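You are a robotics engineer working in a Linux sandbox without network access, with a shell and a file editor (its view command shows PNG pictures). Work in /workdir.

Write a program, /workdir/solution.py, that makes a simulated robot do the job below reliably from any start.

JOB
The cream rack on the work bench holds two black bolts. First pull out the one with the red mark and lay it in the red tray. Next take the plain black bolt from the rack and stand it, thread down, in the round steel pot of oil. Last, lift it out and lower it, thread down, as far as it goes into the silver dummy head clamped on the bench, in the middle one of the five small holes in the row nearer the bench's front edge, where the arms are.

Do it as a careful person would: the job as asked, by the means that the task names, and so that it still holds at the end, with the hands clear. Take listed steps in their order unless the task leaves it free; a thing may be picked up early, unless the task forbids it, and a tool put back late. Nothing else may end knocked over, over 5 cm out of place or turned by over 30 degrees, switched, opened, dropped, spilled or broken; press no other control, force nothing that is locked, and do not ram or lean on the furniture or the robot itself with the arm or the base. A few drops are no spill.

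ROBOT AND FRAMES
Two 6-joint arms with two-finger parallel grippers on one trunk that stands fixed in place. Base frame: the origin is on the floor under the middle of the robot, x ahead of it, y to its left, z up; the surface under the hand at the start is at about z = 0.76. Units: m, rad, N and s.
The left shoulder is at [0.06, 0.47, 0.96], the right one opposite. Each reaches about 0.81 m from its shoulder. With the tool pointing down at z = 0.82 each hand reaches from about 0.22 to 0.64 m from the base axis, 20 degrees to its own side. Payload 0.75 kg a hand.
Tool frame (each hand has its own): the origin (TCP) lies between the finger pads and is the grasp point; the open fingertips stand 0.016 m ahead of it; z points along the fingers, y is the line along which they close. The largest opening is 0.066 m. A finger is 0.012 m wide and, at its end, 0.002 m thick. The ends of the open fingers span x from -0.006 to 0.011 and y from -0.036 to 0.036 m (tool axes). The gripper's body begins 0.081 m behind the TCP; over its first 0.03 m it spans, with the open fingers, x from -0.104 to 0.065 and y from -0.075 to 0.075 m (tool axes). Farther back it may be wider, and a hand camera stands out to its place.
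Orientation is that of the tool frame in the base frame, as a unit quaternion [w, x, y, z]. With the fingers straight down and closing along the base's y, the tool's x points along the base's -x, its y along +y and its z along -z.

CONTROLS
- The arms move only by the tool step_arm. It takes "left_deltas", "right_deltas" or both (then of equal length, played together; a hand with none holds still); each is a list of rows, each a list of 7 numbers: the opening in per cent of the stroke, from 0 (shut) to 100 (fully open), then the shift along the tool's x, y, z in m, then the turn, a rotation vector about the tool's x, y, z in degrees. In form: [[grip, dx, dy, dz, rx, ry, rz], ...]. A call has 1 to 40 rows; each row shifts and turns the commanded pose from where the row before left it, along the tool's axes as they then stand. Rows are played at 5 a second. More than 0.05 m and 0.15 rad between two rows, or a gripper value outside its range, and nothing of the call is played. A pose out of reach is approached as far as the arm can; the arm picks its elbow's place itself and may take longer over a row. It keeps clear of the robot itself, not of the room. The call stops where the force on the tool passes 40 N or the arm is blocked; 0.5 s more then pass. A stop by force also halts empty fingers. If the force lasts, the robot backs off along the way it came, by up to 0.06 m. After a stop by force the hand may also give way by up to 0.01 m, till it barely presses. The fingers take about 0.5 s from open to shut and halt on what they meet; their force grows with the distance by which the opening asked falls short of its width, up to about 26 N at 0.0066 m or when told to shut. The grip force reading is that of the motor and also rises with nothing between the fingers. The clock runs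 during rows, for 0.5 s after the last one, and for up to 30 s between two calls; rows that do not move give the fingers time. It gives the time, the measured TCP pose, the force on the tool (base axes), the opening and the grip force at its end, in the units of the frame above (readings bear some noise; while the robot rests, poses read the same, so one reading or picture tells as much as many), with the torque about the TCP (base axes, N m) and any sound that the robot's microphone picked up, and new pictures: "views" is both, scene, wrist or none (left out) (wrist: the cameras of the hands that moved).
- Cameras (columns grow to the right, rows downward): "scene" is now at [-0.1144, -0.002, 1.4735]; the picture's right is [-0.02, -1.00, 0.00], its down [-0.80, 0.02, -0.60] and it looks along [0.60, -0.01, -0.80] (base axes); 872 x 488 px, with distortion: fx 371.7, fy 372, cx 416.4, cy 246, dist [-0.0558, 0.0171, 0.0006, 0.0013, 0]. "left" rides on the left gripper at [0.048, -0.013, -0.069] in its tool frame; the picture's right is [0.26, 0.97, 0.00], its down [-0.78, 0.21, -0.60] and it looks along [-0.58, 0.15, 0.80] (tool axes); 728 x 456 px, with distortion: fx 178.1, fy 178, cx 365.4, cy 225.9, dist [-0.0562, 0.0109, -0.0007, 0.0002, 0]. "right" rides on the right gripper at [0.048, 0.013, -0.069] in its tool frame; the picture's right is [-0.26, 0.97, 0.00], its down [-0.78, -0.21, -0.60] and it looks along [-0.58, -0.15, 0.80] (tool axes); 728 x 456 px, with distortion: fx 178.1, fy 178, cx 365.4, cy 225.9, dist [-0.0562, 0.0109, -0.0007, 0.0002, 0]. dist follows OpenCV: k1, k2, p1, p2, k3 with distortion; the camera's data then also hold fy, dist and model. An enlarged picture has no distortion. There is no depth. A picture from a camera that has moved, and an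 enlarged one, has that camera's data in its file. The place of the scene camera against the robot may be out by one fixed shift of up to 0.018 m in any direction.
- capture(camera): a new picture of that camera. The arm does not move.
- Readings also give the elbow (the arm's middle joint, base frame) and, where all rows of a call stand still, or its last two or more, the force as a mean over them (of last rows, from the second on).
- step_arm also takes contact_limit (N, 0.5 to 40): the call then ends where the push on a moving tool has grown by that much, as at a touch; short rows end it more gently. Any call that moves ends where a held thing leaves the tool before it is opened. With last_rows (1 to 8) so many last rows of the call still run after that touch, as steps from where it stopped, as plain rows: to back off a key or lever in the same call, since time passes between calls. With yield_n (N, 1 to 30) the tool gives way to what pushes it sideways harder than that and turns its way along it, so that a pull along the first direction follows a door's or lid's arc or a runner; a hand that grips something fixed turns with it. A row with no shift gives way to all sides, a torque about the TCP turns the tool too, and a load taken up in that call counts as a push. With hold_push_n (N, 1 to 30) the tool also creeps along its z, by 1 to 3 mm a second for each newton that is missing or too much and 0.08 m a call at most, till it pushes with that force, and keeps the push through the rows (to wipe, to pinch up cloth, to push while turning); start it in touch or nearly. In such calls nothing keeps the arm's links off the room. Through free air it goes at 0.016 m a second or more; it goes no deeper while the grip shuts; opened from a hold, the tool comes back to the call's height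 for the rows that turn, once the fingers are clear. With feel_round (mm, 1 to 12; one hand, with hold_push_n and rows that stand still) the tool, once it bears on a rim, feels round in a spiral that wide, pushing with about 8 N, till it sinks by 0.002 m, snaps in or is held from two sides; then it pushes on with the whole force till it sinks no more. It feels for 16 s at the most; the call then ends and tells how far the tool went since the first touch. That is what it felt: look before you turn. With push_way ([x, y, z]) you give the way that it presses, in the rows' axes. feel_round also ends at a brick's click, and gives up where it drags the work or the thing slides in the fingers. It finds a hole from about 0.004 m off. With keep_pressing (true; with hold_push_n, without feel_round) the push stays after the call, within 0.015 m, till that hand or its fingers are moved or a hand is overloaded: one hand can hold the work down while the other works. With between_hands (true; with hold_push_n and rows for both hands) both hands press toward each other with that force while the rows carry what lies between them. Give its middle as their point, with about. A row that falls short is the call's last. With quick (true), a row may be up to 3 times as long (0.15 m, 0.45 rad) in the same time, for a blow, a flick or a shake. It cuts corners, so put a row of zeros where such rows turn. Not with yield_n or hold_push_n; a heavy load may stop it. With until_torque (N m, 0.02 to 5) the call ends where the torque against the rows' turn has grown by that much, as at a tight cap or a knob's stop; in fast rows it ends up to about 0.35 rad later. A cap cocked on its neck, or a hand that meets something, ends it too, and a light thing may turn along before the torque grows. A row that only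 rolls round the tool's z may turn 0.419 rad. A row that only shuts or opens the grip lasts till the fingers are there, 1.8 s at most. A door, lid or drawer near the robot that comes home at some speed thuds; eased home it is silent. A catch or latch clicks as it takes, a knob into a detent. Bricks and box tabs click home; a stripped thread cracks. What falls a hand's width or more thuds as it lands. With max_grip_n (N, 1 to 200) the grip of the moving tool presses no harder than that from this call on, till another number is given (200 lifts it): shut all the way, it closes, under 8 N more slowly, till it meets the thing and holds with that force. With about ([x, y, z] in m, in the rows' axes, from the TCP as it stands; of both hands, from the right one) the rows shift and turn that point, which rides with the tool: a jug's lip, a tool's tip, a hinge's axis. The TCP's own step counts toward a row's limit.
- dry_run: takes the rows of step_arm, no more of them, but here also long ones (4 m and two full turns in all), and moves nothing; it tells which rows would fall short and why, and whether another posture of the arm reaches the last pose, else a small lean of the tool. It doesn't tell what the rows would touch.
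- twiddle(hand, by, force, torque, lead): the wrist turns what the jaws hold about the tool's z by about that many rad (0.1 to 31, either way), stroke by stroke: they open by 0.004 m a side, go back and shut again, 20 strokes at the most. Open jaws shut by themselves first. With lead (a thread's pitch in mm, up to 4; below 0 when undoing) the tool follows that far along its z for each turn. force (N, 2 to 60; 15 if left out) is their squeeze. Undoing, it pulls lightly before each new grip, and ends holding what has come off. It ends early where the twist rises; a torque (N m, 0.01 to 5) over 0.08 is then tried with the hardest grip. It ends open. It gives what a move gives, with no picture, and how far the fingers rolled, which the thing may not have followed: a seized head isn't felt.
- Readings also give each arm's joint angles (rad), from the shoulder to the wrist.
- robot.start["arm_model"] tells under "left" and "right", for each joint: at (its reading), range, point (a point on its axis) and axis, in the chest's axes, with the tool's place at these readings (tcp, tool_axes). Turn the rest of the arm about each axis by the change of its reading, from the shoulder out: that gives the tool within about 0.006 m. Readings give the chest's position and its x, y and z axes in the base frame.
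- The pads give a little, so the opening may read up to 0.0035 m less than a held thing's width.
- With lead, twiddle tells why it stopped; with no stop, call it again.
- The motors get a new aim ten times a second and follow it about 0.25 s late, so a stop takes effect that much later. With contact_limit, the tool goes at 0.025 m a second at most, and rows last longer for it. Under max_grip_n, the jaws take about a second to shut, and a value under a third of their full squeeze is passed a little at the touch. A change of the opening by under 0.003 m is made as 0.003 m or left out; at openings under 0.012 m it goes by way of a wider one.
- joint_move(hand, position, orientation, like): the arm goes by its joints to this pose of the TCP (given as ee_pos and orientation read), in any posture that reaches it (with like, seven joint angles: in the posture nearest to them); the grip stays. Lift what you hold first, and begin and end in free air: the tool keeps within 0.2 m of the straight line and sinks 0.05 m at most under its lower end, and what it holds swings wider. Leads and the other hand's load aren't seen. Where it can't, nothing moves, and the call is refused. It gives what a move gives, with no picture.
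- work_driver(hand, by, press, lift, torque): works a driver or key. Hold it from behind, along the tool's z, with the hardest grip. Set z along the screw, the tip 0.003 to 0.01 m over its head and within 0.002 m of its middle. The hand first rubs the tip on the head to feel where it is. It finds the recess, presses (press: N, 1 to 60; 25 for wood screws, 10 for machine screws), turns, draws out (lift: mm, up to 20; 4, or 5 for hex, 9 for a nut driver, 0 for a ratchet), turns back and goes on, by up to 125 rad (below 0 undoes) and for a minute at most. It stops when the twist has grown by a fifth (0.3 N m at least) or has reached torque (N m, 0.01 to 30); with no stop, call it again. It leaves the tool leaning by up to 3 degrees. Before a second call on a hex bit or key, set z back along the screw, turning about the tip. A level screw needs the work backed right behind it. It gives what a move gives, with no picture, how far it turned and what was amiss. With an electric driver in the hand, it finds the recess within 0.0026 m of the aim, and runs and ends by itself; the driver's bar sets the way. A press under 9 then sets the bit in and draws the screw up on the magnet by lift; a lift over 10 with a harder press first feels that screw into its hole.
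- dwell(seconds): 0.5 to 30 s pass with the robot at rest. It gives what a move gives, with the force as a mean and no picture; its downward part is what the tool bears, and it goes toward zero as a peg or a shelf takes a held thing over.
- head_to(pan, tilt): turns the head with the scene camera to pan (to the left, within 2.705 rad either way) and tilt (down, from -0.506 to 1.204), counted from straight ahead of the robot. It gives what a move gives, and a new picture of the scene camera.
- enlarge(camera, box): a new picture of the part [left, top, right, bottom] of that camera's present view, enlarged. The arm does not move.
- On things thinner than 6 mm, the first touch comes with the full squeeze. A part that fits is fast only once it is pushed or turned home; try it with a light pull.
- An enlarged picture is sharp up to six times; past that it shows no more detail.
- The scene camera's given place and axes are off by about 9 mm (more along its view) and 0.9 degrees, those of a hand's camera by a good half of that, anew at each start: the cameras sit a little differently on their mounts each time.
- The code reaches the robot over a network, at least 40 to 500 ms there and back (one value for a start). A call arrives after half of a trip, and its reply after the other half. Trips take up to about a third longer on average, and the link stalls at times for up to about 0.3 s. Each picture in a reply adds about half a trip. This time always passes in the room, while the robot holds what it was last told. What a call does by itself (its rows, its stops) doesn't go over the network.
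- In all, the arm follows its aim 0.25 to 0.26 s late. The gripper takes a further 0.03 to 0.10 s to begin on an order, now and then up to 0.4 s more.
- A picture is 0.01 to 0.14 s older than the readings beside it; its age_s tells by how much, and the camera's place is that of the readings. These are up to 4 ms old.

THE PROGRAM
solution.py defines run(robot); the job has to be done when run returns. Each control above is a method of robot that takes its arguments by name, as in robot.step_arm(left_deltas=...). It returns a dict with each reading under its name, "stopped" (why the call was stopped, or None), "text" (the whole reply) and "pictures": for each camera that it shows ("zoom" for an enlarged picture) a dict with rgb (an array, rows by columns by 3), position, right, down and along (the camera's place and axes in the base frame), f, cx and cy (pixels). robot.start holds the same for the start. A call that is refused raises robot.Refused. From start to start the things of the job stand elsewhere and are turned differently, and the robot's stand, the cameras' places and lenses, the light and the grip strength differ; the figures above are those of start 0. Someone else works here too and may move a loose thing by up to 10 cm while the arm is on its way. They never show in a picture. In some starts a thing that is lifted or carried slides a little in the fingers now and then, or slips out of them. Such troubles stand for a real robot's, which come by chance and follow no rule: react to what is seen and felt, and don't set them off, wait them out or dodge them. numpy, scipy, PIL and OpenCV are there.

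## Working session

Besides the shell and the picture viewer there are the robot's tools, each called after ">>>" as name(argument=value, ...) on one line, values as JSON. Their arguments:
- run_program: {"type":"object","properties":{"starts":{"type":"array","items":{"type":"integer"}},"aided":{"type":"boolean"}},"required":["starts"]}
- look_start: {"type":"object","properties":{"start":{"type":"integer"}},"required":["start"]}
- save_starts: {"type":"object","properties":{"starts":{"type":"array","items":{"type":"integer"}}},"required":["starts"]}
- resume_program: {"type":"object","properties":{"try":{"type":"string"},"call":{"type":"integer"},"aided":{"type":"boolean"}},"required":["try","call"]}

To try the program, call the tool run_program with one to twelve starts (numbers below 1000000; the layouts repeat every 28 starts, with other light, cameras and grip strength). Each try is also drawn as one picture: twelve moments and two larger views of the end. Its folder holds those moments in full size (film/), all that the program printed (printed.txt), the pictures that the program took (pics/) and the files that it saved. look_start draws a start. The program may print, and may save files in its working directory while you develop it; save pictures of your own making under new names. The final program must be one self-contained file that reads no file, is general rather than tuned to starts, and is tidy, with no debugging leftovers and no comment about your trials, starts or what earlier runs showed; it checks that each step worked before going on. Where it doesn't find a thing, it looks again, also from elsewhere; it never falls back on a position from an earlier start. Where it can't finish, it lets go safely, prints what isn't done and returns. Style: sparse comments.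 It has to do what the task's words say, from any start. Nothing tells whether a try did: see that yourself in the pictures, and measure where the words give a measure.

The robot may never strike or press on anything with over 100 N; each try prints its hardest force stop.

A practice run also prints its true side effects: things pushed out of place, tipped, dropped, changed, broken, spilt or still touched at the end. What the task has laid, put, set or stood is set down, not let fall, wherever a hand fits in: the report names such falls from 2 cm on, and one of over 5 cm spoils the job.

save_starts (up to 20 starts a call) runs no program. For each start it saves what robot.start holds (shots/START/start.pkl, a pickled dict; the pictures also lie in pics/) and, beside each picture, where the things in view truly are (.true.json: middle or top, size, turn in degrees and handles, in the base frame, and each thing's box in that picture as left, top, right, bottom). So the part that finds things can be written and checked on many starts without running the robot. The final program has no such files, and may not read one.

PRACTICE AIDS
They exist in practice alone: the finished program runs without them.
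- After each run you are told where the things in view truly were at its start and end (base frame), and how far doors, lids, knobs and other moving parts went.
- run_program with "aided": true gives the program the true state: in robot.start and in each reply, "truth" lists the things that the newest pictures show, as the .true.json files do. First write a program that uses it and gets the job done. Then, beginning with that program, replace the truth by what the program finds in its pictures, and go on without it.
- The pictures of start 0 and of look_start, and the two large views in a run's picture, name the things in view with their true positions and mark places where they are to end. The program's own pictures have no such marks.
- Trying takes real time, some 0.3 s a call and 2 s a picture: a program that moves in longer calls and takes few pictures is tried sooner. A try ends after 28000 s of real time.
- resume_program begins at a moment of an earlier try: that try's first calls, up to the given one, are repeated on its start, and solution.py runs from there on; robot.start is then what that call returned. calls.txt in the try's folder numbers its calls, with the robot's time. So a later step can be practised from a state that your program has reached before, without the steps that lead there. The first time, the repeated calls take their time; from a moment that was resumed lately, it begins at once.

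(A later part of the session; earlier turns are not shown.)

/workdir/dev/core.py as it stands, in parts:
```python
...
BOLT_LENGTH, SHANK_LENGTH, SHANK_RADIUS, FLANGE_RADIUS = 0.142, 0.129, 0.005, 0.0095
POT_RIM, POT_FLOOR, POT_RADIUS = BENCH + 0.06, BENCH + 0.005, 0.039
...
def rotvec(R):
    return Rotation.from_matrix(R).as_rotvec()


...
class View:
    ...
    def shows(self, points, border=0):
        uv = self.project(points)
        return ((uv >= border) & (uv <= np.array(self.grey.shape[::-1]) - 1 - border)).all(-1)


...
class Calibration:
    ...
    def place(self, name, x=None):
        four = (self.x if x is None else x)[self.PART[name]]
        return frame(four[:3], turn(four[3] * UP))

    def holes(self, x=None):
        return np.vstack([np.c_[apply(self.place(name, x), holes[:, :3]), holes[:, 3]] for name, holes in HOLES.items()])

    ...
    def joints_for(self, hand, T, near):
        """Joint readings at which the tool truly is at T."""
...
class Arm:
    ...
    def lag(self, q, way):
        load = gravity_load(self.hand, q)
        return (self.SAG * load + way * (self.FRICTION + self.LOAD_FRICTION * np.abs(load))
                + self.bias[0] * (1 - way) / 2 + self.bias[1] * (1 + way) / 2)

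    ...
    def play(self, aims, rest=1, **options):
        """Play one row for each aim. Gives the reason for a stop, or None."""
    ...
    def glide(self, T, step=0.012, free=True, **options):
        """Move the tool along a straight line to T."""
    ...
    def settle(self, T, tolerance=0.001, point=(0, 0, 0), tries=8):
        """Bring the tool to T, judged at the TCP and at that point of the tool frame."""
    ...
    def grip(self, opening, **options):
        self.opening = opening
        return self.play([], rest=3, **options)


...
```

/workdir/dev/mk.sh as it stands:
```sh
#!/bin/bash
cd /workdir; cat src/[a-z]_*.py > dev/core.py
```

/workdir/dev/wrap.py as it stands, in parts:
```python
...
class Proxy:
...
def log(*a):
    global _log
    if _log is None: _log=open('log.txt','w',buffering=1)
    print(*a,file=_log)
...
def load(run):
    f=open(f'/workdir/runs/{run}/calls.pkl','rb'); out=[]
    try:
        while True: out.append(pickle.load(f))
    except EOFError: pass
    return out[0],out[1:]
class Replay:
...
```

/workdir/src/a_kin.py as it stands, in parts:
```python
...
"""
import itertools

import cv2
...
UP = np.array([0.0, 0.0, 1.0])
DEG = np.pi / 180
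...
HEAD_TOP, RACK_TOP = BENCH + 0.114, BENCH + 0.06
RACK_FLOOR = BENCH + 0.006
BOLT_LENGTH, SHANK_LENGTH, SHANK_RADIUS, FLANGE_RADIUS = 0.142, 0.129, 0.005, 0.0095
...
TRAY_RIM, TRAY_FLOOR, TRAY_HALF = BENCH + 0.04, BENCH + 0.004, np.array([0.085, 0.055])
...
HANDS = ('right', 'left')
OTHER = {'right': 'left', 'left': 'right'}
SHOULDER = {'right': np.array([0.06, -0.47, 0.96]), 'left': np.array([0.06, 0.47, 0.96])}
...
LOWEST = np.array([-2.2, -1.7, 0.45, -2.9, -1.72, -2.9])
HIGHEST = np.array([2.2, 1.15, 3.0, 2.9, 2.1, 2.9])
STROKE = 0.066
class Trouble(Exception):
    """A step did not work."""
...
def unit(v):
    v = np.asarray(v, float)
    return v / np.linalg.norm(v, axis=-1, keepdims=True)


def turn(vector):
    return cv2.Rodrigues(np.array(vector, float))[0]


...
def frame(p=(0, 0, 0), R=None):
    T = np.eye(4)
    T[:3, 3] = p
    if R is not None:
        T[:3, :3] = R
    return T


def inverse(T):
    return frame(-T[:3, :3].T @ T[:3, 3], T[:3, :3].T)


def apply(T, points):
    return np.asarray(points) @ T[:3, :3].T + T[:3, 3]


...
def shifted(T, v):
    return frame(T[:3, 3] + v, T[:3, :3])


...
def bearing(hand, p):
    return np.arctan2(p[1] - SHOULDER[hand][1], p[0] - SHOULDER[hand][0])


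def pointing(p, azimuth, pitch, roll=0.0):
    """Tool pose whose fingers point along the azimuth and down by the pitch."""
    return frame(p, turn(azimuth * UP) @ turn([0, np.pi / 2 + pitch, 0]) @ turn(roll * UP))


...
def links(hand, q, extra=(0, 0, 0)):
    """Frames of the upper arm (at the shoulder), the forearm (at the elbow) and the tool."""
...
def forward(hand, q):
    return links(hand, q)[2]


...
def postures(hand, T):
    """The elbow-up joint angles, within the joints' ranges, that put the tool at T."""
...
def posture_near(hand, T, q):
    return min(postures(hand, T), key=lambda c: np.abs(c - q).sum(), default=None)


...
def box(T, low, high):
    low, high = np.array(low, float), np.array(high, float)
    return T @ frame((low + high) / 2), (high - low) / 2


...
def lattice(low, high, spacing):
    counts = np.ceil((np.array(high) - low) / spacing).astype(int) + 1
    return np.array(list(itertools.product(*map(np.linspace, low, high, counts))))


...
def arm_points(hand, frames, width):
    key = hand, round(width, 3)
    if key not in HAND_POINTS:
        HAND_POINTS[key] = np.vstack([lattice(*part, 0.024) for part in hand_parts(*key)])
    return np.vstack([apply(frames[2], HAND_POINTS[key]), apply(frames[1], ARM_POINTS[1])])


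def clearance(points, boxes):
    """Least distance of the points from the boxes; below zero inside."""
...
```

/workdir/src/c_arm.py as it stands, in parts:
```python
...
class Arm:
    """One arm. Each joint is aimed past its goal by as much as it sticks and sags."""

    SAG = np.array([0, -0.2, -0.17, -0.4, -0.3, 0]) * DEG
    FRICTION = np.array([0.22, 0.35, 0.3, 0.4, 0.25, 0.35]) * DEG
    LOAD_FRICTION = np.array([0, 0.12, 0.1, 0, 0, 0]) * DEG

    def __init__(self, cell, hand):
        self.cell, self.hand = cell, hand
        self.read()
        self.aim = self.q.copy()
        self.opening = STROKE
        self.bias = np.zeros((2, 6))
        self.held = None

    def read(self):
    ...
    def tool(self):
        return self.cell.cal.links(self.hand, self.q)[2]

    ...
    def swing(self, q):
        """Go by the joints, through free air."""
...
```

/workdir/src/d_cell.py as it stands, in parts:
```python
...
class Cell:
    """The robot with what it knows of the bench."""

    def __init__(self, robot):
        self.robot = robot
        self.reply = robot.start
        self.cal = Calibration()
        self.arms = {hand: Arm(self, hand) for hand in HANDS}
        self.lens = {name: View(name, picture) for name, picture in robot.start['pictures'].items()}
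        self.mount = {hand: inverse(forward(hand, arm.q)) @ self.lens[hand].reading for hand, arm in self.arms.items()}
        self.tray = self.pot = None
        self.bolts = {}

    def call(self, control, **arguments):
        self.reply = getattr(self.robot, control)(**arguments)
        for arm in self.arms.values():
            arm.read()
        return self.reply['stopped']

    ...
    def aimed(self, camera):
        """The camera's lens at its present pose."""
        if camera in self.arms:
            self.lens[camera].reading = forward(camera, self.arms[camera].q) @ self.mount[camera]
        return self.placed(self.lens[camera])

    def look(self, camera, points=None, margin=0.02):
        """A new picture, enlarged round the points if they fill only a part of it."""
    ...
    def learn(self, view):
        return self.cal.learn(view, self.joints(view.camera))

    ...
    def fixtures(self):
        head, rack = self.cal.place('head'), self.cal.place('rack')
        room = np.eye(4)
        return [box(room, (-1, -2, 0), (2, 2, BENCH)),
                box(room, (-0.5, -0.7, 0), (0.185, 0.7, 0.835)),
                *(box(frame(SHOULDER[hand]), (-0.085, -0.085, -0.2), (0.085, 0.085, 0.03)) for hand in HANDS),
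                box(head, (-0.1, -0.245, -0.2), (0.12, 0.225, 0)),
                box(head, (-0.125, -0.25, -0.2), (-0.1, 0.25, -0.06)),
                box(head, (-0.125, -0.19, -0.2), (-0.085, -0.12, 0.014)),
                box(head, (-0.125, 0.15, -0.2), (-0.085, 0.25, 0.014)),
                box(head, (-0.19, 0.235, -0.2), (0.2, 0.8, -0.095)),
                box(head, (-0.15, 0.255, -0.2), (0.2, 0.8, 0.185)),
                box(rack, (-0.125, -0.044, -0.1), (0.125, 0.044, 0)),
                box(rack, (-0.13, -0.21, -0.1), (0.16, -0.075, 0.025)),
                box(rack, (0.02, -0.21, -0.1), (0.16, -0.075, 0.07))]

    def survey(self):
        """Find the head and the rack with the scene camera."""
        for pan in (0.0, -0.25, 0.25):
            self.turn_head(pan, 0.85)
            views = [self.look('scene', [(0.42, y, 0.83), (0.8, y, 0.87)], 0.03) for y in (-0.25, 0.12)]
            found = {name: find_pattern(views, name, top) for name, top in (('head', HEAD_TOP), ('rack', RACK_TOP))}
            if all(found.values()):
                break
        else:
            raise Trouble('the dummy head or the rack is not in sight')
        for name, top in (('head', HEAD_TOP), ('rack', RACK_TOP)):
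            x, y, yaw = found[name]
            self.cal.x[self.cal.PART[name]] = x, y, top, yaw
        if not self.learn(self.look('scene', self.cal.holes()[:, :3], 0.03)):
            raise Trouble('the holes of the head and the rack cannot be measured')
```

```bash
cd /workdir; python3 - <<'E'
import re
s=open('src/c_arm.py').read()
s=s.replace("""    SAG = np.array([0, -0.2, -0.17, -0.4, -0.3, 0]) * DEG
    FRICTION = np.array([0.22, 0.35, 0.3, 0.4, 0.25, 0.35]) * DEG
    LOAD_FRICTION = np.array([0, 0.12, 0.1, 0, 0, 0]) * DEG
""","""    SAG = np.array([0, -0.21, -0.1, -0.5, -0.55, 0]) * DEG
    FRICTION = np.array([0.17, 0.45, 0.3, 0.32, 0.27, 0.3]) * DEG
    LOAD_FRICTION = np.array([0, 0.1, 0.06, 0, 0, 0]) * DEG
""")
open('src/c_arm.py','w').write(s)
E
cat > src/e_plan.py <<'E'
# ---------------------------------------------------------------- planning

class Bolt:
    """A bolt's frame has its origin at the tip and its z towards the head."""

    def __init__(self, name, pose):
        self.name, self.rest = name, pose
        self.holder = self.in_hand = None

    @property
    def pose(self):
        return self.holder.tool @ self.in_hand if self.holder else self.rest

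    def boxes(self):
        return [box(self.pose, (-0.01, -0.01, 0), (0.01, 0.01, BOLT_LENGTH))]


BOLT_POINTS = lattice((-0.005, -0.005, 0), (0.005, 0.005, BOLT_LENGTH), 0.024)
Stance = namedtuple('Stance', 'cost in_hand tool q')


def along(p, axis):
    """A frame at p with its z along the axis."""
    z = unit(axis)
    x = unit(np.cross([0, 1, 0] if abs(z[2]) > 0.7 else UP, z))
    return frame(p, np.column_stack([x, np.cross(z, x), z]))


def grip_of(height, slant, roll=0.0, ahead=0.002):
    """The bolt's frame in that of a tool which holds it so high over its tip, slanting towards the tip."""
    return inverse(pointing(height * UP, 0, slant, roll) @ frame(-ahead * UP))


def backed(T, distance=0.05):
    return T @ frame(-distance * UP)


def strain(q):
    """How awkward a posture is."""
    return (max(0, 1 - abs(q[4]) / (28 * DEG)) * 2 + max(0, 1 - q[2] / (55 * DEG)) * 3
            + (q[3] / 2) ** 2 + (q[5] / 3) ** 2 + (q[4] / 2.5) ** 2
            + 4 * np.clip(0.2 - np.minimum(q - LOWEST, HIGHEST - q), 0, None).sum())


def best_stance(hand, grips, poses, lift, boxes, opening, taste=lambda T: 0.0):
    """The best way to have the fingers on a bolt at one of the poses, with room to back off and to lift.

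    Grips and poses come as pairs of a cost and a frame. Gives None where there is no way.
    """
    found = []
    for (grip_cost, in_hand), (pose_cost, pose) in itertools.product(grips, poses):
        tool_in_bolt = inverse(in_hand)
        for azimuth in np.arange(0, 360, 10) * DEG:
            T = pose @ frame(R=turn(azimuth * UP)) @ tool_in_bolt
            for q in postures(hand, T) if T[2, 2] < 0.1 else []:
                found.append((grip_cost + pose_cost + taste(T), strain(q), in_hand, T, q))
    best = None
    for cost, awkward, in_hand, T, q in sorted(found, key=lambda f: f[0] + f[1]):
        if best and cost + awkward > best.cost:
            break
        way = [q] + [posture_near(hand, end, q) for end in (backed(T), shifted(T, lift / 2), shifted(T, lift))]
        if any(w is None or w[4] * np.sign(q[4]) < 11 * DEG or np.abs(w - q).max() > 0.8 for w in way):
            continue
        room = 0.02
        for w in way:
            if room > 0:
                room = min(room, clearance(arm_points(hand, links(hand, w), opening), boxes))
        cost += max(map(strain, way)) + 3 * (1 - room / 0.02) ** 2
        if room > 0 and (best is None or cost < best.cost):
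            best = Stance(cost, in_hand, T, q)
    return best


def parking(hand):
    p = np.array([0.29, 0.42 * np.sign(SHOULDER[hand][1]), 1.1])
    return posture_near(hand, pointing(p, bearing(hand, p), 80 * DEG), np.zeros(6))


def route(arm, goal, boxes):
    """Postures by way of which the arm, with what it holds, swings clear of the boxes to the goal."""
    hand, start = arm.hand, arm.q

    def survey(q):
        frames = arm.cell.cal.links(hand, q)
        points = arm_points(hand, frames, max(arm.width, arm.opening))
        if arm.held:
            points = np.vstack([points, apply(frames[2] @ arm.held.in_hand, BOLT_POINTS)])
        return frames[2][:3, 3], clearance(points, boxes)

    ends = [survey(start), survey(goal)]

    def clear(q):
        p, room = survey(q)
        return room > min(0.025, *(0.7 * min(r, 2 * r) - 0.001 + 0.25 * np.linalg.norm(p - e) for e, r in ends))

    def length(a, b):
        return np.linalg.norm((a - b) * [0.7, 0.7, 0.5, 0.2, 0.25, 0.15])

    stops = [start, goal, parking(hand)]
    for q, rise, back in itertools.product((start, goal), (0.05, 0.12, 0.2), (0, 0.08)):
        stops.append(posture_near(hand, backed(shifted(forward(hand, q), rise * UP), back), q))
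    random = np.random.default_rng(0)
    stops += [np.clip(q + random.normal(0, 0.4, 6), LOWEST, HIGHEST) for q in (start, goal) * 10]
    stops = stops[:2] + [q for q in stops[2:] if q is not None and clear(q)]

    @functools.cache
    def free(i, j):
        parts = np.linspace(0, 1, int(length(stops[i], stops[j]) / 0.02) + 3)[1:-1]
        return all(clear(stops[i] + k * (stops[j] - stops[i])) for k in random.permutation(parts))

    chains = [(0, *middle, 1) for n in range(4) for middle in itertools.permutations(range(2, len(stops)), n)
              if n < 3 or middle[1] == 2]
    for chain in sorted(chains, key=lambda c: sum(length(stops[i], stops[j]) + 0.03 for i, j in zip(c, c[1:]))):
        if all(free(i, j) for i, j in zip(chain, chain[1:])):
            return [stops[i] for i in chain[1:]]
    raise Trouble(f'the {hand} arm has no free way')


E
python3 - <<'E'
s=open('/workdir/src/a_kin.py').read()
s=s.replace("import itertools\n","import functools\nimport itertools\nfrom collections import namedtuple\n")
open('/workdir/src/a_kin.py','w').write(s)
s=open('/workdir/src/d_cell.py').read()
s=s.replace('''    def survey(self):''','''    def obstacles(self, hand=None, spare=None):
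        """Boxes round all that this hand has to keep clear of; with no hand, the arms are left out."""
        boxes = self.fixtures()
        if self.tray is not None:
            x, y = TRAY_HALF
            for s in (-1, 1):
                boxes.append((self.tray @ frame((s * (x + 0.003), 0, -0.03)), np.array([0.007, y + 0.01, 0.03])))
                boxes.append((self.tray @ frame((0, s * (y + 0.003), -0.03)), np.array([x + 0.01, 0.007, 0.03])))
            boxes.append(box(self.tray, (-x, -y, -0.1), (x, y, TRAY_FLOOR - TRAY_RIM)))
        if self.pot is not None:
            boxes += [box(frame(self.pot, turn(k * 45 * DEG * UP)), (-0.04, -0.017, -0.1), (0.04, 0.017, 0)) for k in range(4)]
        for bolt in self.bolts.values():
            if bolt is not spare and not (bolt.holder and hand in (None, bolt.holder.hand)):
                boxes += bolt.boxes()
        return boxes + (self.arms[OTHER[hand]].boxes() if hand else [])

    def travel(self, arm, goal):
        """Swing the arm to that posture, round what is in the way."""
        for stop in route(arm, goal, self.obstacles(arm.hand)):
            start = arm.q
            parts = int(np.abs((stop - start) * [1.5, 1.5, 1.2, 0.5, 0.7, 0.4]).max()) + 1
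            for k in range(1, parts + 1):
                if arm.swing(start + (stop - start) * k / parts):
                    raise Trouble(f'the {arm.hand} arm was stopped on its way')

    def go(self, arm, T, near):
        self.travel(arm, self.cal.joints_for(arm.hand, T, near))

    def park(self, arm):
        if np.abs(arm.q - parking(arm.hand)).max() > 0.05:
            self.travel(arm, parking(arm.hand))

    def calibrate(self, arm):
        """Show the hand's camera the holes from several sides."""
        side = np.sign(SHOULDER[arm.hand][1])
        head = self.cal.place('head')
        learnt = 0
        for x, y, z, swerve, pitch, roll in ((-0.17, 0.1, 0.17, 0, 85, 0), (-0.2, 0.2, 0.14, 20, 75, 50),
                                             (-0.1, 0.06, 0.15, -15, 55, -45), (-0.22, 0.02, 0.13, 25, 30, 10),
                                             (-0.12, 0.22, 0.2, -10, 80, -50), (-0.15, 0.15, 0.15, 0, 65, 30)):
            p = apply(head, (x, y * side if side > 0 else -y - 0.1, z))
            T = pointing(p, bearing(arm.hand, p) + side * swerve * DEG, pitch * DEG, side * roll * DEG)
            q = min(postures(arm.hand, T), key=strain, default=None)
            if q is not None and clearance(arm_points(arm.hand, links(arm.hand, q), STROKE), self.obstacles(arm.hand)) > 0.035:
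                self.travel(arm, q)
                self.call('dwell', seconds=0.5)
                learnt += self.learn(self.look(arm.hand))
            if learnt == 5:
                break
        if learnt < 3:
            raise Trouble(f"the {arm.hand} hand's camera does not find the holes")

    def survey(self):''')
open('/workdir/src/d_cell.py','w').write(s)
E
dev/mk.sh; cat > tmp/t1.py <<'E'
import sys; sys.path.insert(0,'/workdir/dev')
from core import *
from wrap import *
import pickle,time
class R: pass
for k in (0,6,16):
    r=R(); r.start=pickle.load(open(f'shots/{k}/start.pkl','rb'))
    c=Cell(r); dy={0:0,6:0.1,16:0.05}[k]; dx=0.05*(k==16)
    c.cal.x[:8]=0.63+dx,0.045+dy,HEAD_TOP,0,0.6+dx,-0.29+dy,RACK_TOP,0
    head=c.cal.place('head')
    for h in HANDS:
        t=time.time(); print(k,h,len(route(c.arms[h],parking(h),c.obstacles(h))),time.time()-t); c.arms[h].q=parking(h)
    for h in HANDS:
        side=np.sign(SHOULDER[h][1])
        for x, y, z, swerve, pitch, roll in ((-0.17, 0.1, 0.17, 0, 85, 0), (-0.2, 0.2, 0.14, 20, 75, 50),
                                             (-0.1, 0.06, 0.15, -15, 55, -45), (-0.22, 0.02, 0.13, 25, 30, 10),
                                             (-0.12, 0.22, 0.2, -10, 80, -50), (-0.15, 0.15, 0.15, 0, 65, 30)):
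            p = apply(head, (x, y * side if side > 0 else -y - 0.1, z))
            T = pointing(p, bearing(h, p) + side * swerve * DEG, pitch * DEG, side * roll * DEG)
            q = min(postures(h, T), key=strain, default=None)
            if q is None: print('  none'); continue
            c.arms[h].q=q; v=c.aimed(h)
            print('  ',h,(q/DEG).round(),'%.3f'%clearance(arm_points(h,links(h,q),STROKE),c.obstacles(h)),v.shows(c.cal.holes()[:,:3]).sum())
        c.arms[h].q=parking(h)
    c.bolts={'red':Bolt('red',frame((0.55+dx,-0.312+dy,RACK_FLOOR))),'plain':Bolt('plain',frame((0.5+dx,-0.268+dy,RACK_FLOOR)))}
    for n,b in c.bolts.items():
      for sl in (20,30,45):
        t=time.time(); st=best_stance('right',[(0,grip_of(0.085,sl*DEG))],[(0,b.pose)],0.075*UP,c.obstacles('right',b),0.035)
        print(n,sl,st and (round(st.cost,2),(st.q/DEG).round(),np.arctan2(st.tool[1,2],st.tool[0,2])/DEG),time.time()-t)
E
python3 tmp/t1.py
```

```text
0 right 1 0.03641939163208008
0 left 1 0.04130291938781738
   right [38. 29. 52.  0. 94.  0.] 0.145 24
   right [ 33.   5.  94.  -6.  67. -26.] 0.161 24
   right [34. 25. 69. 13. 53. 22.] 0.103 23
   right [ 60.  10. 107. -77.  32.  85.] 0.125 20
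   right [23. 20. 60.  2. 90. 39.] 0.192 20
   right [ 32.  11.  87.  -0.  58. -30.] 0.130 23
   left [-39.  30.  49.  -0.  95.   0.] 0.086 24
   left [-34.   6.  93.   6.  67.  26.] 0.006 24
   left [-34.  26.  67. -13.  54. -22.] 0.081 24
   left [-60.  12. 106.  77.  32. -84.] 0.150 24
   left [-24.  21.  58.  -2.  90. -39.] -0.002 14
   left [-33.  12.  85.  -0.  58.  30.] 0.046 24
red 20 None 0.026698589324951172
red 30 None 0.0282900333404541
red 45 (np.float64(3.28), array([   3.,   32.,   97.,   60.,   49., -108.]), np.float64(70.0)) 0.04674482345581055
plain 20 (np.float64(0.27), array([ 28.,  27., 132.,   9., -49.,  -4.]), np.float64(20.0)) 0.011655330657958984
plain 30 (np.float64(0.8), array([ 16.,  23., 128., -38., -34.,  20.]), np.float64(40.0)) 0.02135324478149414
plain 45 (np.float64(1.17), array([ 41.,  29., 104., -61.,  50., 113.]), np.float64(-30.00000000000003)) 0.03355050086975098
6 right 1 0.03830838203430176
6 left 1 0.038112640380859375
  none
   right [ 43.  16.  79.  -6.  71. -26.] 0.158 24
   right [41. 43. 38. 11. 66. 25.] 0.103 22
   right [ 64.  24.  87. -66.  32.  72.] 0.123 19
   right [33. 35. 36.  2. 99. 40.] 0.193 23
   right [ 41.  23.  68.   0.  64. -30.] 0.132 22
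   left [-29.  16.  71.  -0.  87.  -0.] 0.082 24
   left [-22.  -2. 103.   6.  66.  25.] 0.009 24
   left [-25.  15.  84. -14.  48. -20.] 0.088 21
   left [-54.   0. 121.  82.  33. -92.] 0.153 24
   left [-12.  14.  70.  -2.  87. -39.] -0.001 10
   left [-23.   3.  97.  -0.  55.  30.] 0.039 24
red 20 None 0.024325132369995117
red 30 None 0.026933670043945312
red 45 (np.float64(3.18), array([ 18.,  32.,  98.,  66.,  31., -95.]), np.float64(59.99999999999999)) 0.04527926445007324
plain 20 (np.float64(0.33), array([ 42.,  32., 119.,  31., -44., -15.]), np.float64(20.0)) 0.014551162719726562
plain 30 (np.float64(0.88), array([ 45.,  30., 113.,  63., -34., -38.]), np.float64(10.0)) 0.02279496192932129
plain 45 (np.float64(1.08), array([ 47.,  32.,  97., -62.,  42., 103.]), np.float64(-10.000000000000002)) 0.024797439575195312
16 right 1 0.05121731758117676
16 left 1 0.04095339775085449
  none
   right [ 35.  18.  76.  -6.  72. -27.] 0.161 24
   right [35. 45. 33. 11. 68. 26.] 0.103 23
   right [ 57.  22.  89. -68.  32.  73.] 0.125 20
  none
   right [ 34.  25.  65.   0.  65. -30.] 0.130 23
   left [-31.  34.  43.   0.  98.  -0.] 0.083 24
   left [-25.  10.  88.   6.  69.  26.] 0.011 24
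   left [-28.  29.  62. -13.  56. -23.] 0.087 22
   left [-53.  12. 106.  77.  32. -84.] 0.153 24
   left [-17.  30.  45.  -2.  96. -40.] -0.002 10
   left [-26.  16.  80.   0.  60.  30.] 0.040 24
red 20 None 0.023420095443725586
red 30 None 0.025130033493041992
red 45 (np.float64(3.09), array([ 12.,  34.,  92.,  62.,  29., -87.]), np.float64(49.99999999999999)) 0.037035465240478516
plain 20 (np.float64(0.25), array([ 31.,  33., 117.,  16., -41.,  -8.]), np.float64(20.0)) 0.011542797088623047
plain 30 (np.float64(0.99), array([ 39.,  32., 108.,  70., -35., -44.]), np.float64(0.0)) 0.02444934844970703
plain 45 (np.float64(1.03), array([ 38.,  33.,  96., -64.,  36.,  97.]), np.float64(-10.000000000000002)) 0.02310919761657715
```

```bash
cd /workdir; python3 - <<'E'
s=open('/workdir/src/d_cell.py').read()
a=s.index("        for x, y, z, swerve, pitch, roll in"); b=s.index("            T = pointing(p, bearing(arm.hand, p) + side")
s=s[:a]+'''        for x, y, z, swerve, pitch, roll in self.SHOWS:
            p = apply(head, (x, y if side > 0 else -y - 0.15, z))
'''+s[b:]
s=s.replace('''    """The robot with what it knows of the bench."""
''','''    """The robot with what it knows of the bench."""

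    # Where the hands go to be calibrated: place from the head, swerve, pitch and roll in degrees.
    SHOWS = ((-0.22, 0.08, 0.16, 0, 85, 0), (-0.25, 0.1, 0.14, 20, 75, 55), (-0.1, 0.0, 0.15, -15, 50, -40),
             (-0.22, -0.02, 0.13, 25, 30, 10), (-0.26, 0.06, 0.18, -10, 80, -55), (-0.18, 0.05, 0.15, 0, 60, 30),
             (-0.3, 0.12, 0.15, 10, 70, 0))
''')
open('/workdir/src/d_cell.py','w').write(s)
s=open('/workdir/tmp/t1.py').read()
a=s.index("        for x, y, z, swerve, pitch, roll in"); b=s.index("            T = pointing(p, bearing(h, p) + side")
s=s[:a]+'''        for x, y, z, swerve, pitch, roll in c.SHOWS:
            p = apply(head, (x, y if side > 0 else -y - 0.15, z))
'''+s[b:]
s=s.replace("for sl in (20,30,45):","for sl,hh in ((20,0.095),(20,0.11),(30,0.09),(30,0.1),(30,0.11)):").replace("grip_of(0.085","grip_of(hh").replace("print(n,sl,","print(n,sl,hh,").replace("(0,6,16)","(0,6)")
open('/workdir/tmp/t1.py','w').write(s)
E
dev/mk.sh; python3 tmp/t1.py | sed 's/np.float64//g'
```

```text
0 right 1 0.04020833969116211
0 left 1 0.04523587226867676
   right [39. 15. 76.  0. 85. -0.] 0.160 24
   right [ 42.   2.  97.  -6.  67. -30.] 0.159 24
   right [34. 23. 73. 17. 46. 13.] 0.102 21
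   right [ 59.   9. 109. -78.  32.  86.] 0.125 20
   right [44.  8. 82.  2. 81. 44.] 0.200 24
   right [ 39.   9.  91.   0.  50. -30.] 0.131 19
   right [ 45. -11. 111.  -5.  60.  14.] 0.177 24
   left [-45.  24.  62.  -0.  89.  -0.] 0.113 24
   left [-48.  10.  87.   6.  69.  31.] 0.125 24
   left [-38.  32.  59. -15.  52. -16.] 0.116 23
   left [-62.  17.  98.  73.  31. -79.] 0.150 24
   left [-49.  17.  69.  -2.  84. -44.] 0.149 24
   left [-44.  17.  80.  -0.  54.  30.] 0.138 23
   left [-50.  -3. 103.   5.  61. -14.] 0.129 24
red 20 0.095 None 0.02808356285095215
red 20 0.11 None 0.027874469757080078
red 30 0.09 None 0.029460668563842773
red 30 0.1 None 0.0302584171295166
red 30 0.11 ((2.56), array([  7.,  23., 118., -61., -32.,  39.]), (40.0)) 0.05518054962158203
plain 20 0.095 ((0.13), array([ 28.,  25., 133.,  10., -48.,  -4.]), (20.0)) 0.0072078704833984375
plain 20 0.11 ((0.12), array([ 28.,  22., 133.,  10., -45.,  -5.]), (20.0)) 0.007089376449584961
plain 30 0.09 ((0.6), array([ 37.,  24., 124.,  59., -38., -32.]), (0.0)) 0.019559383392333984
plain 30 0.1 ((0.64), array([ 37.,  22., 124.,  61., -37., -34.]), (0.0)) 0.021819591522216797
plain 30 0.11 ((0.69), array([ 37.,  20., 124.,  63., -36., -37.]), (0.0)) 0.02210545539855957
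6 right 1 0.041858673095703125
6 left 1 0.040271759033203125
   right [48. 31. 50. -0. 94. -0.] 0.156 24
   right [ 51.  16.  79.  -6.  71. -31.] 0.156 24
   right [41. 40. 45. 14. 57. 18.] 0.102 19
   right [ 64.  22.  90. -68.  32.  73.] 0.123 19
   right [52. 25. 57.  2. 88. 44.] 0.197 24
   right [ 47.  23.  71.  -0.  57. -30.] 0.129 17
   right [54.  3. 96. -5. 62. 13.] 0.206 24
   left [-35.  10.  82.  -0.  83.   0.] 0.113 24
   left [-38.  -2. 103.   6.  66.  30.] 0.119 24
   left [-30.  19.  81. -18.  44. -12.] 0.116 22
   left [-57.   5. 116.  81.  32. -90.] 0.152 24
   left [-40.   3.  88.  -2.  79. -44.] 0.154 24
   left [-35.   4.  97.  -0.  49.  30.] 0.136 24
   left [-40. -16. 116.   5.  60. -14.] 0.132 24
red 20 0.095 None 0.02570962905883789
red 20 0.11 None 0.025830984115600586
red 30 0.09 None 0.026627779006958008
red 30 0.1 None 0.025809049606323242
red 30 0.11 ((2.72), array([ 18.,  28., 109., -66., -30.,  46.]), (49.99999999999999)) 0.051249027252197266
plain 20 0.095 ((0.11), array([ 37.,  29., 122.,  10., -41.,  -5.]), (29.999999999999996)) 0.006834268569946289
plain 20 0.11 ((0.17), array([ 31.,  27., 122., -13., -39.,   7.]), (40.0)) 0.00674128532409668
plain 30 0.09 ((0.68), array([ 45.,  29., 113.,  63., -34., -39.]), (10.0)) 0.01996636390686035
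plain 30 0.1 ((0.73), array([ 45.,  27., 113.,  66., -33., -42.]), (10.0)) 0.02016448974609375
plain 30 0.11 ((0.78), array([ 45.,  26., 113.,  68., -33., -44.]), (10.0)) 0.015794992446899414
```

```bash
cd /workdir; cat > tmp/t2.py <<'E'
import sys; sys.path.insert(0,'/workdir/dev')
from core import *
from wrap import *
import pickle,time
class R: pass
r=R(); r.start=pickle.load(open(f'shots/0/start.pkl','rb'))
c=Cell(r); dx=dy=0
c.cal.x[:8]=0.63+dx,0.045+dy,HEAD_TOP,0,0.6+dx,-0.29+dy,RACK_TOP,0
for h in HANDS: c.arms[h].q=parking(h)
c.bolts={'red':Bolt('red',frame((0.55+dx,-0.312+dy,RACK_FLOOR))),'plain':Bolt('plain',frame((0.5+dx,-0.268+dy,RACK_FLOOR)))}
b=c.bolts['red']; ob=c.obstacles('right',b)
for sl,s in ((25,0.105),(30,0.1)):
  for az in range(-10,70,10):
    T=b.pose@frame(R=turn(az*DEG*UP))@inverse(grip_of(s,sl*DEG))
    q=min(postures('right',T),key=strain,default=None)
    if q is None: continue
    out=[]
    for E in (T,backed(T),shifted(T,0.075*UP)):
        w=posture_near('right',E,q); P=arm_points('right',links('right',w),0.035)
        cl=[clearance(P,[o]) for o in ob]; i=int(np.argmin(cl)); out.append((i,round(cl[i],3),round(w[4]/DEG)))
    print(sl,az,out)
E
python3 tmp/t2.py | sed 's/np.float64//g'; python3 -c "
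from PIL import Image
fs=['runs/004_start0/pics/%03d_right.png'%i for i in (2,8,12,16,20,24)]
ims=[Image.open(f) for f in fs]
w,h=ims[0].size
m=Image.new('RGB',(2*w,3*h))
for i,im in enumerate(ims): m.paste(im.rotate(180),((i%2)*w,(i//2)*h))
m.save('tmp/m.png'); print(m.size)
"
```

```text
25 -10 [(13, (-0.007), -42), (13, (-0.005), -45), (13, (0.015), -38)]
25 0 [(13, (-0.003), -37), (13, (-0.002), -39), (13, (0.022), -29)]
25 10 [(13, (-0.005), -34), (13, (0.005), -35), (13, (0.032), -22)]
25 20 [(13, (-0.009), -33), (13, (0.015), -34), (13, (0.031), -20)]
25 30 [(13, (-0.004), -35), (13, (0.026), -37), (13, (0.031), -24)]
25 40 [(11, (-0.001), -39), (11, (0.02), -42), (13, (0.034), -33)]
25 50 [(11, (-0.008), -45), (11, (0.013), -48), (13, (0.035), -42)]
25 60 [(11, (-0.008), -52), (11, (0.013), -56), (13, (0.036), -52)]
30 -10 [(13, (-0.007), -37), (13, (-0.005), -40), (13, (0.019), -34)]
30 0 [(13, (-0.003), -31), (13, (-0.004), -32), (13, (0.025), -24)]
30 10 [(13, (-0.005), -27), (13, (0.004), -27), (13, (0.029), -15)]
30 20 [(13, (-0.009), -26), (13, (0.014), -25), (13, (0.027), -12)]
30 30 [(13, (-0.005), -28), (13, (0.024), -29), (13, (0.028), -19)]
30 40 [(11, (-0.002), -33), (11, (0.025), -35), (13, (0.031), -28)]
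30 50 [(11, (-0.006), -40), (11, (0.019), -43), (13, (0.032), -39)]
30 60 [(11, (-0.006), -48), (11, (0.019), -52), (13, (0.033), -49)]
(1456, 1368)
```

View /workdir/tmp/m.png

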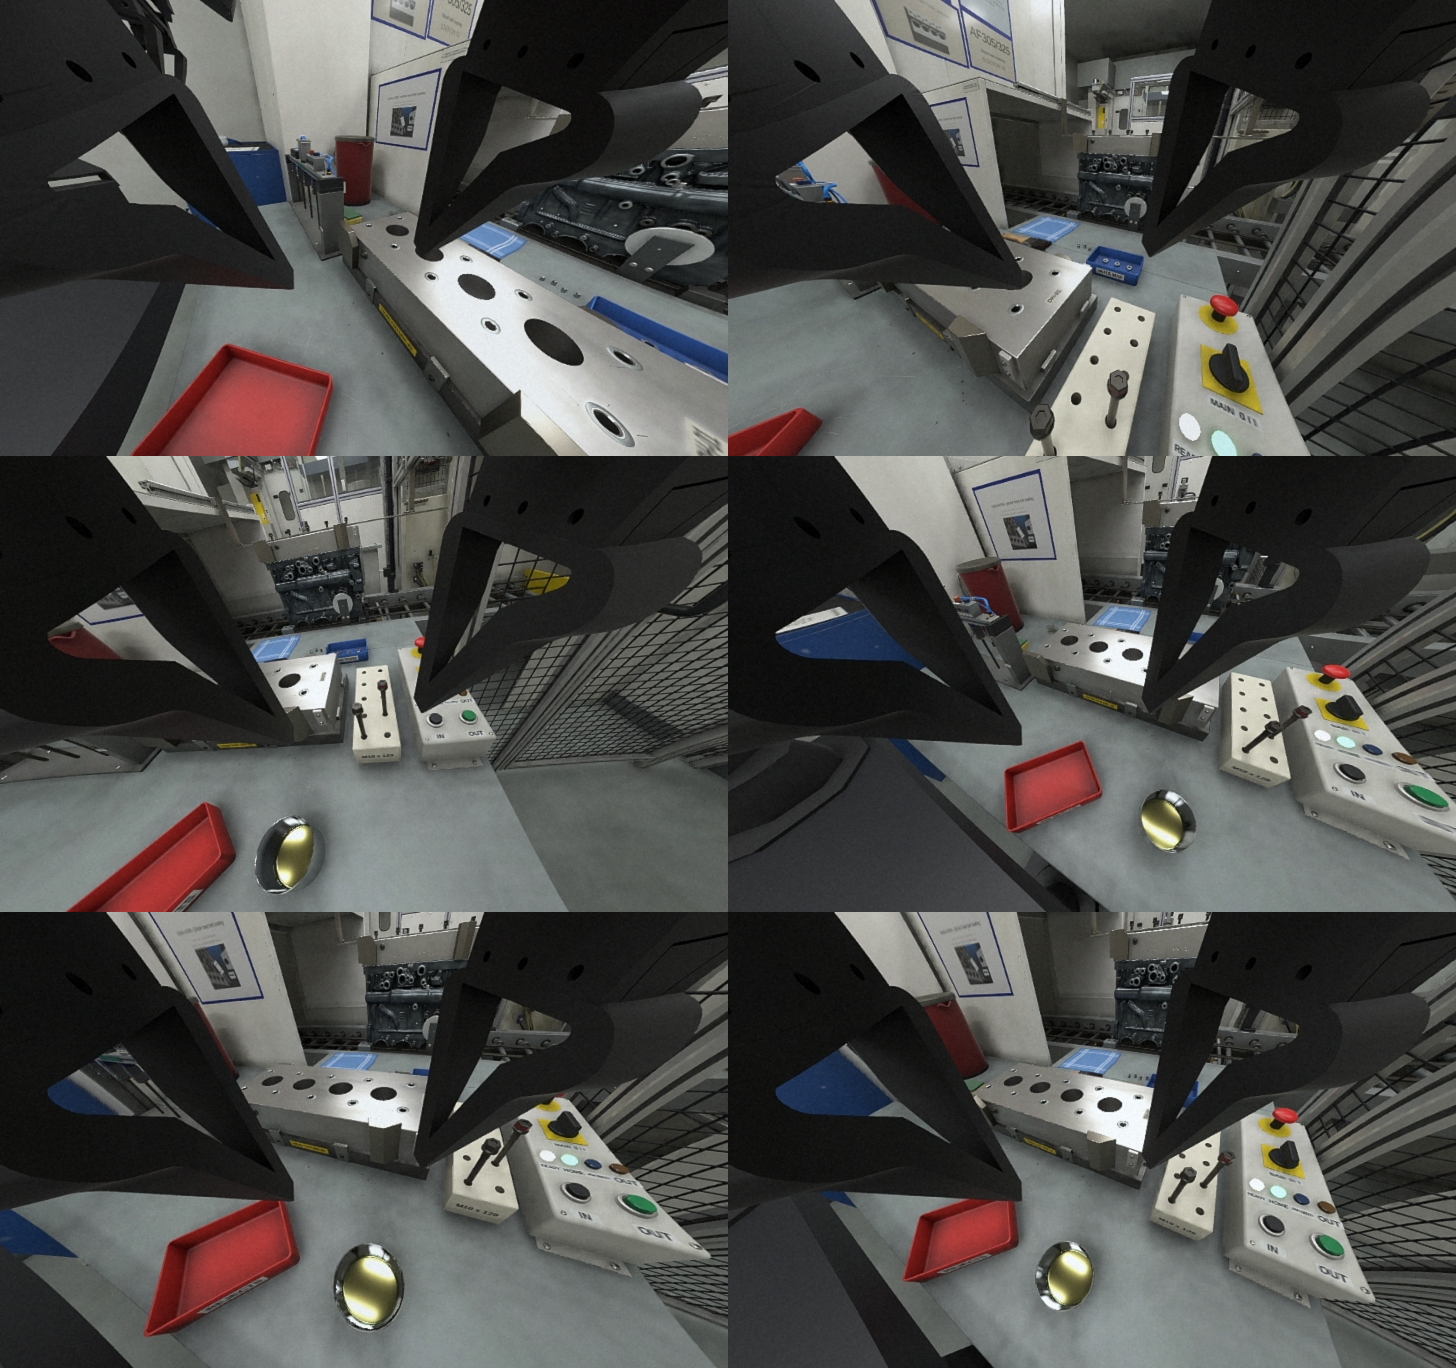

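```bash
cd /workdir; python3 - <<'E'
s=open('/workdir/src/e_plan.py').read()
s=s.replace("return [box(self.pose, (-0.01, -0.01, 0), (0.01, 0.01, BOLT_LENGTH))]",
"return [box(self.pose, (-r, -r, low), (r, r, BOLT_LENGTH)) for r, low in ((0.007, 0), (0.009, SHANK_LENGTH - 0.01))]")
open('/workdir/src/e_plan.py','w').write(s)
s=open('/workdir/src/d_cell.py').read()
s=s.replace("""                box(rack, (-0.13, -0.21, -0.1), (0.16, -0.075, 0.025)),
""","""                box(rack, (-0.125, -0.21, -0.1), (0.16, -0.075, 0.014)),
                box(rack, (-0.105, -0.21, -0.1), (0.16, -0.092, 0.026)),
""")
open('/workdir/src/d_cell.py','w').write(s)
s=open('/workdir/dev/wrap.py').read()
s+='''
class Resume:
    """Replays the first n calls of a run, then goes on live."""
    def __init__(s,robot,run,n):
        s.rep=Replay(run); s.start=s.rep.start; s.Refused=s.rep.Refused=robot.Refused; s.robot=robot; s.upto=n
    def __getattr__(s,name):
        return getattr(s.rep if s.rep.n<s.upto else s.robot,name)
def deg(x): return (np.asarray(x)*180/np.pi).round(1)
def mm(x): return (np.asarray(x)*1000).round(1)
'''
open('/workdir/dev/wrap.py','w').write(s)
E
dev/mk.sh; cat > dev/e3.py <<'E'
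from core import *
from wrap import *
OPEN=0.028
def state(c,a,tag,T=None):
    log('#%d'%c.robot.n,tag,a.hand,'tcp',mm(a.tool[:3,3]),'q',deg(a.q).round(),'F',a.force,'w',a.width,c.reply[a.hand+'_gripper_force'], ('miss',mm(a.tool[:3,3]-T[:3,3]),deg(rotvec(a.tool[:3,:3]@T[:3,:3].T))) if T is not None else '')
def shoot(c,b,cams):
    P=apply(b.pose,[(0,0,0),(0,0,BOLT_LENGTH)])
    for cam in cams:
        v=c.look(cam,P,0.025); r=c.robot.last
        t=[x for x in r.get('truth',[]) if 'bolt' in x['name'] and 'rack' not in x['name']]
        log('   #%d pic'%c.robot.n,cam,'model centre',mm(P.mean(0)),'tilt',deg(np.arccos(b.pose[2,2])),[(x['name'][:4],x['centre'],x['tilt']) for x in t])
        c.shots.append((c.robot.n,cam,b.name,b.pose,b.holder and b.holder.hand,v.pose,c.cal.x.copy(),{h:a.q.copy() for h,a in c.arms.items()},{h:a.width for h,a in c.arms.items()}))
        pickle.dump(c.shots,open('shots.pkl','wb'))
def close(c,a,b):
    a.grip(0); state(c,a,'shut')
    b.in_hand=inverse(a.tool)@b.pose; b.holder=a; a.held=b
def release(c,a,b,w=OPEN):
    b.rest=b.pose; b.holder=None; a.held=None; a.grip(w); state(c,a,'open')
def take(c,a,b,grips,lift=0.075*UP):
    st=best_stance(a.hand,grips,[(0,b.pose)],lift,c.obstacles(a.hand,b),OPEN); log('stance',st.cost,deg(st.q))
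    a.grip(OPEN); c.go(a,backed(st.tool),st.q); a.settle(backed(st.tool),0.002); state(c,a,'before',backed(st.tool))
    shoot(c,b,[a.hand,'scene'])
    a.glide(st.tool); state(c,a,'at',st.tool); a.settle(st.tool,0.0015); state(c,a,'settled',st.tool)
    shoot(c,b,[a.hand])
    close(c,a,b)
    T=shifted(a.tool,lift); a.glide(T,step=0.008); state(c,a,'lifted',T)
    shoot(c,b,[a.hand,'scene'])
def setup(robot):
    c=Cell(robot); c.shots=[]
    for h in HANDS: c.arms[h].swing(parking(h))
    c.survey()
    rack=c.cal.place('rack')
    c.bolts={'red':Bolt('red',rack@frame((-0.05,-0.022,RACK_FLOOR-RACK_TOP))),'plain':Bolt('plain',rack@frame((-0.1,0.022,RACK_FLOOR-RACK_TOP)))}
    for h in HANDS: c.calibrate(c.arms[h]); c.park(c.arms[h])
    rack=c.cal.place('rack'); log(c.cal.x[:8])
    c.bolts={'red':Bolt('red',rack@frame((-0.05,-0.022,RACK_FLOOR-RACK_TOP))),'plain':Bolt('plain',rack@frame((-0.1,0.022,RACK_FLOOR-RACK_TOP)))}
    W=rack@inverse(frame((0.6,-0.29,RACK_TOP)))
    c.tray=W@frame((0.302,0.04,TRAY_RIM),turn(-42*DEG*UP)); c.pot=apply(W,(0.335,-0.163,POT_RIM))
    return c
def main(robot):
    c=setup(robot); a=c.arms['right']; b=c.bolts['red']
    take(c,a,b,[(0,grip_of(0.107,35*DEG))])
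    poses=[(abs(y)/40,c.tray@frame((0,0,TRAY_FLOOR-TRAY_RIM+0.018),turn((y+s)*DEG*UP))@frame(R=turn([0,np.pi/2,0]))@frame(-0.071*UP)) for y in (-20,0,20) for s in (0,180)]
    st=best_stance('right',[(0,b.in_hand)],poses,0.05*UP,c.obstacles('right',b),OPEN); log('stance',st and (st.cost,deg(st.q)))
    T=shifted(st.tool,0.05*UP); c.go(a,T,st.q); a.settle(T,0.002); state(c,a,'over tray',T); shoot(c,b,['right','scene'])
    a.glide(st.tool,step=0.008); state(c,a,'in tray',st.tool); release(c,a,b); shoot(c,b,['right'])
    a.glide(backed(a.tool))
    b=c.bolts['plain']
    take(c,a,b,[(0,grip_of(0.08,30*DEG))])
    goal=frame((*c.pot[:2],POT_FLOOR))
    st=best_stance('right',[(0,b.in_hand)],[(0,goal)],0.075*UP,c.obstacles('right',b),OPEN); log('stance',st and (st.cost,deg(st.q)))
    T=shifted(st.tool,0.075*UP); c.go(a,T,st.q); a.settle(T,0.002); state(c,a,'over pot',T); shoot(c,b,['right','scene'])
    T=shifted(st.tool,0.008*UP); a.glide(T,step=0.008); a.settle(T,0.001,point=b.in_hand[:3,3]); state(c,a,'in pot',T)
    for z in (0.004,0.002,0,-0.002,-0.004,-0.006):
        T=shifted(st.tool,z*UP); q=c.cal.joints_for('right',T,a.q); a.play([q+a.lag(q,np.sign(q-c.cal.joints_for('right',shifted(T,0.01*UP),q)))]); state(c,a,'down',T)
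    shoot(c,b,['right','scene'])
    release(c,a,b,0.016); c.call('dwell',seconds=2); shoot(c,b,['right','scene'])
    a.grip(OPEN); c.call('dwell',seconds=2); shoot(c,b,['right','scene'])
E
cat > solution.py <<'E'
import sys; sys.path.insert(0,'/workdir/dev')
import wrap, e3
def run(robot): e3.main(wrap.Proxy(robot))
E
cat > tmp/t3.py <<'E'
import sys; sys.path.insert(0,'/workdir/dev')
from core import *
from wrap import *
import pickle,time
OPEN=0.028
class R: pass
r=R(); r.start=pickle.load(open(f'shots/0/start.pkl','rb'))
c=Cell(r); dx=dy=0
c.cal.x[:8]=0.63+dx,0.045+dy,HEAD_TOP,0,0.6+dx,-0.29+dy,RACK_TOP,0
for h in HANDS: c.arms[h].q=parking(h)
c.bolts={'red':Bolt('red',frame((0.55+dx,-0.312+dy,RACK_FLOOR))),'plain':Bolt('plain',frame((0.5+dx,-0.268+dy,RACK_FLOOR)))}
c.tray=frame((0.302,0.04,TRAY_RIM),turn(-42*DEG*UP)); c.pot=np.array((0.335,-0.163,POT_RIM))
b=c.bolts['red']; g=grip_of(0.107,35*DEG)
st=best_stance('right',[(0,g)],[(0,b.pose)],0.075*UP,c.obstacles('right',b),OPEN); print(st and (st.cost,deg(st.q)))
poses=[(abs(y)/40,c.tray@frame((0,0,TRAY_FLOOR-TRAY_RIM+0.018),turn((y+s)*DEG*UP))@frame(R=turn([0,np.pi/2,0]))@frame(-0.071*UP)) for y in (-20,0,20) for s in (0,180)]
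st=best_stance('right',[(0,g)],poses,0.05*UP,c.obstacles('right',b),OPEN); print('stance',st and (st.cost,deg(st.q)))
b=c.bolts['plain']; g=grip_of(0.08,30*DEG); del c.bolts['red']
st=best_stance('right',[(0,g)],[(0,b.pose)],0.075*UP,c.obstacles('right',b),OPEN); print(st and (st.cost,deg(st.q)))
st=best_stance('right',[(0,g)],[(0,frame((*c.pot[:2],POT_FLOOR)))],0.075*UP,c.obstacles('right',b),OPEN); print(st and (st.cost,deg(st.q)))
E
python3 tmp/t3.py
```

```text
(np.float64(2.138964120754034), array([  4.7,  24.8, 112.1, -87.3, -35.7,  56.6]))
stance (np.float64(3.5478902094071545), array([49. , 53.7, 64.7, 38.7, 66.6, 73.6]))
(np.float64(1.3410999123353742), array([ 16.3,  23.8, 127.6, -37.2, -35.1,  19.5]))
(np.float64(1.2492012797179575), array([ 39.7,  17.1, 143.7, -26.5, -42.3,   9.8]))
```

>>> run_program(starts=[0], aided=true)

```text
start 0: the program crashed; ended at 62 s after 53 calls; force stops 0; side effects: reject bolt is still touched; picture: runs/008_start0/film.png
truly, at the start (base frame, m): red-marked reject bolt middle [0.55, -0.312, 0.837], turned 48.0 degrees; reject tray top [0.302, 0.04, 0.764], turned -42.0 degrees; head bolt middle [0.5, -0.268, 0.837], turned -90.0 degrees; steel oil pot middle [0.335, -0.163, 0.79], turned -160.0 degrees; black run-in button middle [0.515, -0.402, 0.836], slid to -0.0 (shut 0.0, open 0.004); green run-out button middle [0.515, -0.462, 0.836], slid to -0.0 (shut 0.0, open 0.004); red parts tray middle [0.302, 0.04, 0.78], turned -42.0 degrees; bolt rack middle [0.6, -0.29, 0.79], turned -90.0 degrees; main switch middle [0.655, -0.432, 0.844], turned to 90.0 degrees (shut 0.0, open 90.0); dummy head on the bench middle [0.63, 0.033, 0.843], turned -90.0 degrees; probe tool zero button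 middle [0.518, 0.403, 1.016], slid to -0.0 (shut 0.0, open 0.004)
truly, at the end (base frame, m): red-marked reject bolt middle [0.551, -0.314, 0.911], turned 48.0 degrees; reject tray top [0.302, 0.04, 0.764], turned -42.0 degrees; head bolt middle [0.5, -0.268, 0.837], turned -90.0 degrees; steel oil pot middle [0.335, -0.163, 0.79], turned -160.0 degrees; black run-in button middle [0.515, -0.402, 0.836], slid to -0.0 (shut 0.0, open 0.004); bolt rack middle [0.6, -0.29, 0.79], turned -90.0 degrees; main switch middle [0.655, -0.432, 0.844], turned to 90.0 degrees (shut 0.0, open 90.0); green run-out button middle [0.515, -0.462, 0.836], slid to -0.0 (shut 0.0, open 0.004); probe tool zero button middle [0.518, 0.403, 1.016], slid to -0.0 (shut 0.0, open 0.004); probe tool slide switch middle [0.518, 0.447, 1.016], slid to 0.0 (shut 0.0, open 0.012); red emergency stop button middle [0.75, -0.432, 0.857], slid to 0.0 (shut 0.0, open 0.008); multi-probe tool middle [0.531, 0.535, 0.973], turned -90.0 degrees; right seat foot middle [0.52, 0.391, 0.89], slid to -0.0 (shut 0.0, open 0.003); fourth probe middle [0.52, 0.439, 0.845], slid to -0.0 (shut 0.0, open 0.014); third probe middle [0.52, 0.535, 0.845], slid to -0.0 (shut 0.0, open 0.014); dummy head on the bench middle [0.63, 0.033, 0.843], turned -90.0 degrees
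truly, parts that move: black run-in button slides from 0 (shut) to 4 (open) mm: -0 at the start, -0 to -0 on the way, -0 at the end; green run-out button slides from 0 (shut) to 4 (open) mm: -0 at the start, -0 to -0 on the way, -0 at the end; main switch turns from 0 (shut) to 90 (open) degrees: 90 at the start, 90 to 90 on the way, 90 at the end; probe tool zero button slides from 0 (shut) to 4 (open) mm: -0 at the start, -0 to -0 on the way, -0 at the end; probe tool slide switch slides from 0 (shut) to 12 (open) mm: 0 at the start, 0 to 0 on the way, 0 at the end; right seat foot slides from 0 (shut) to 3 (open) mm: -0 at the start, -0 to -0 on the way, -0 at the end; fourth probe slides from 0 (shut) to 14 (open) mm: -0 at the start, -0 to -0 on the way, -0 at the end; third probe slides from 0 (shut) to 14 (open) mm: -0 at the start, -0 to -0 on the way, -0 at the end
Traceback (most recent call last):
  File "solution.py", line 3, in run
    def run(robot): e3.main(wrap.Proxy(robot))
                    ~~~~~~~^^^^^^^^^^^^^^^^^^^
  File "/workdir/dev/e3.py", line 45, in main
    T=shifted(st.tool,0.05*UP); c.go(a,T,st.q); a.settle(T,0.002); state(c,a,'over tray',T); shoot(c,b,['right','scene'])
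              ^^^^^^^
AttributeError: 'NoneType' object has no attribute 'tool'
```

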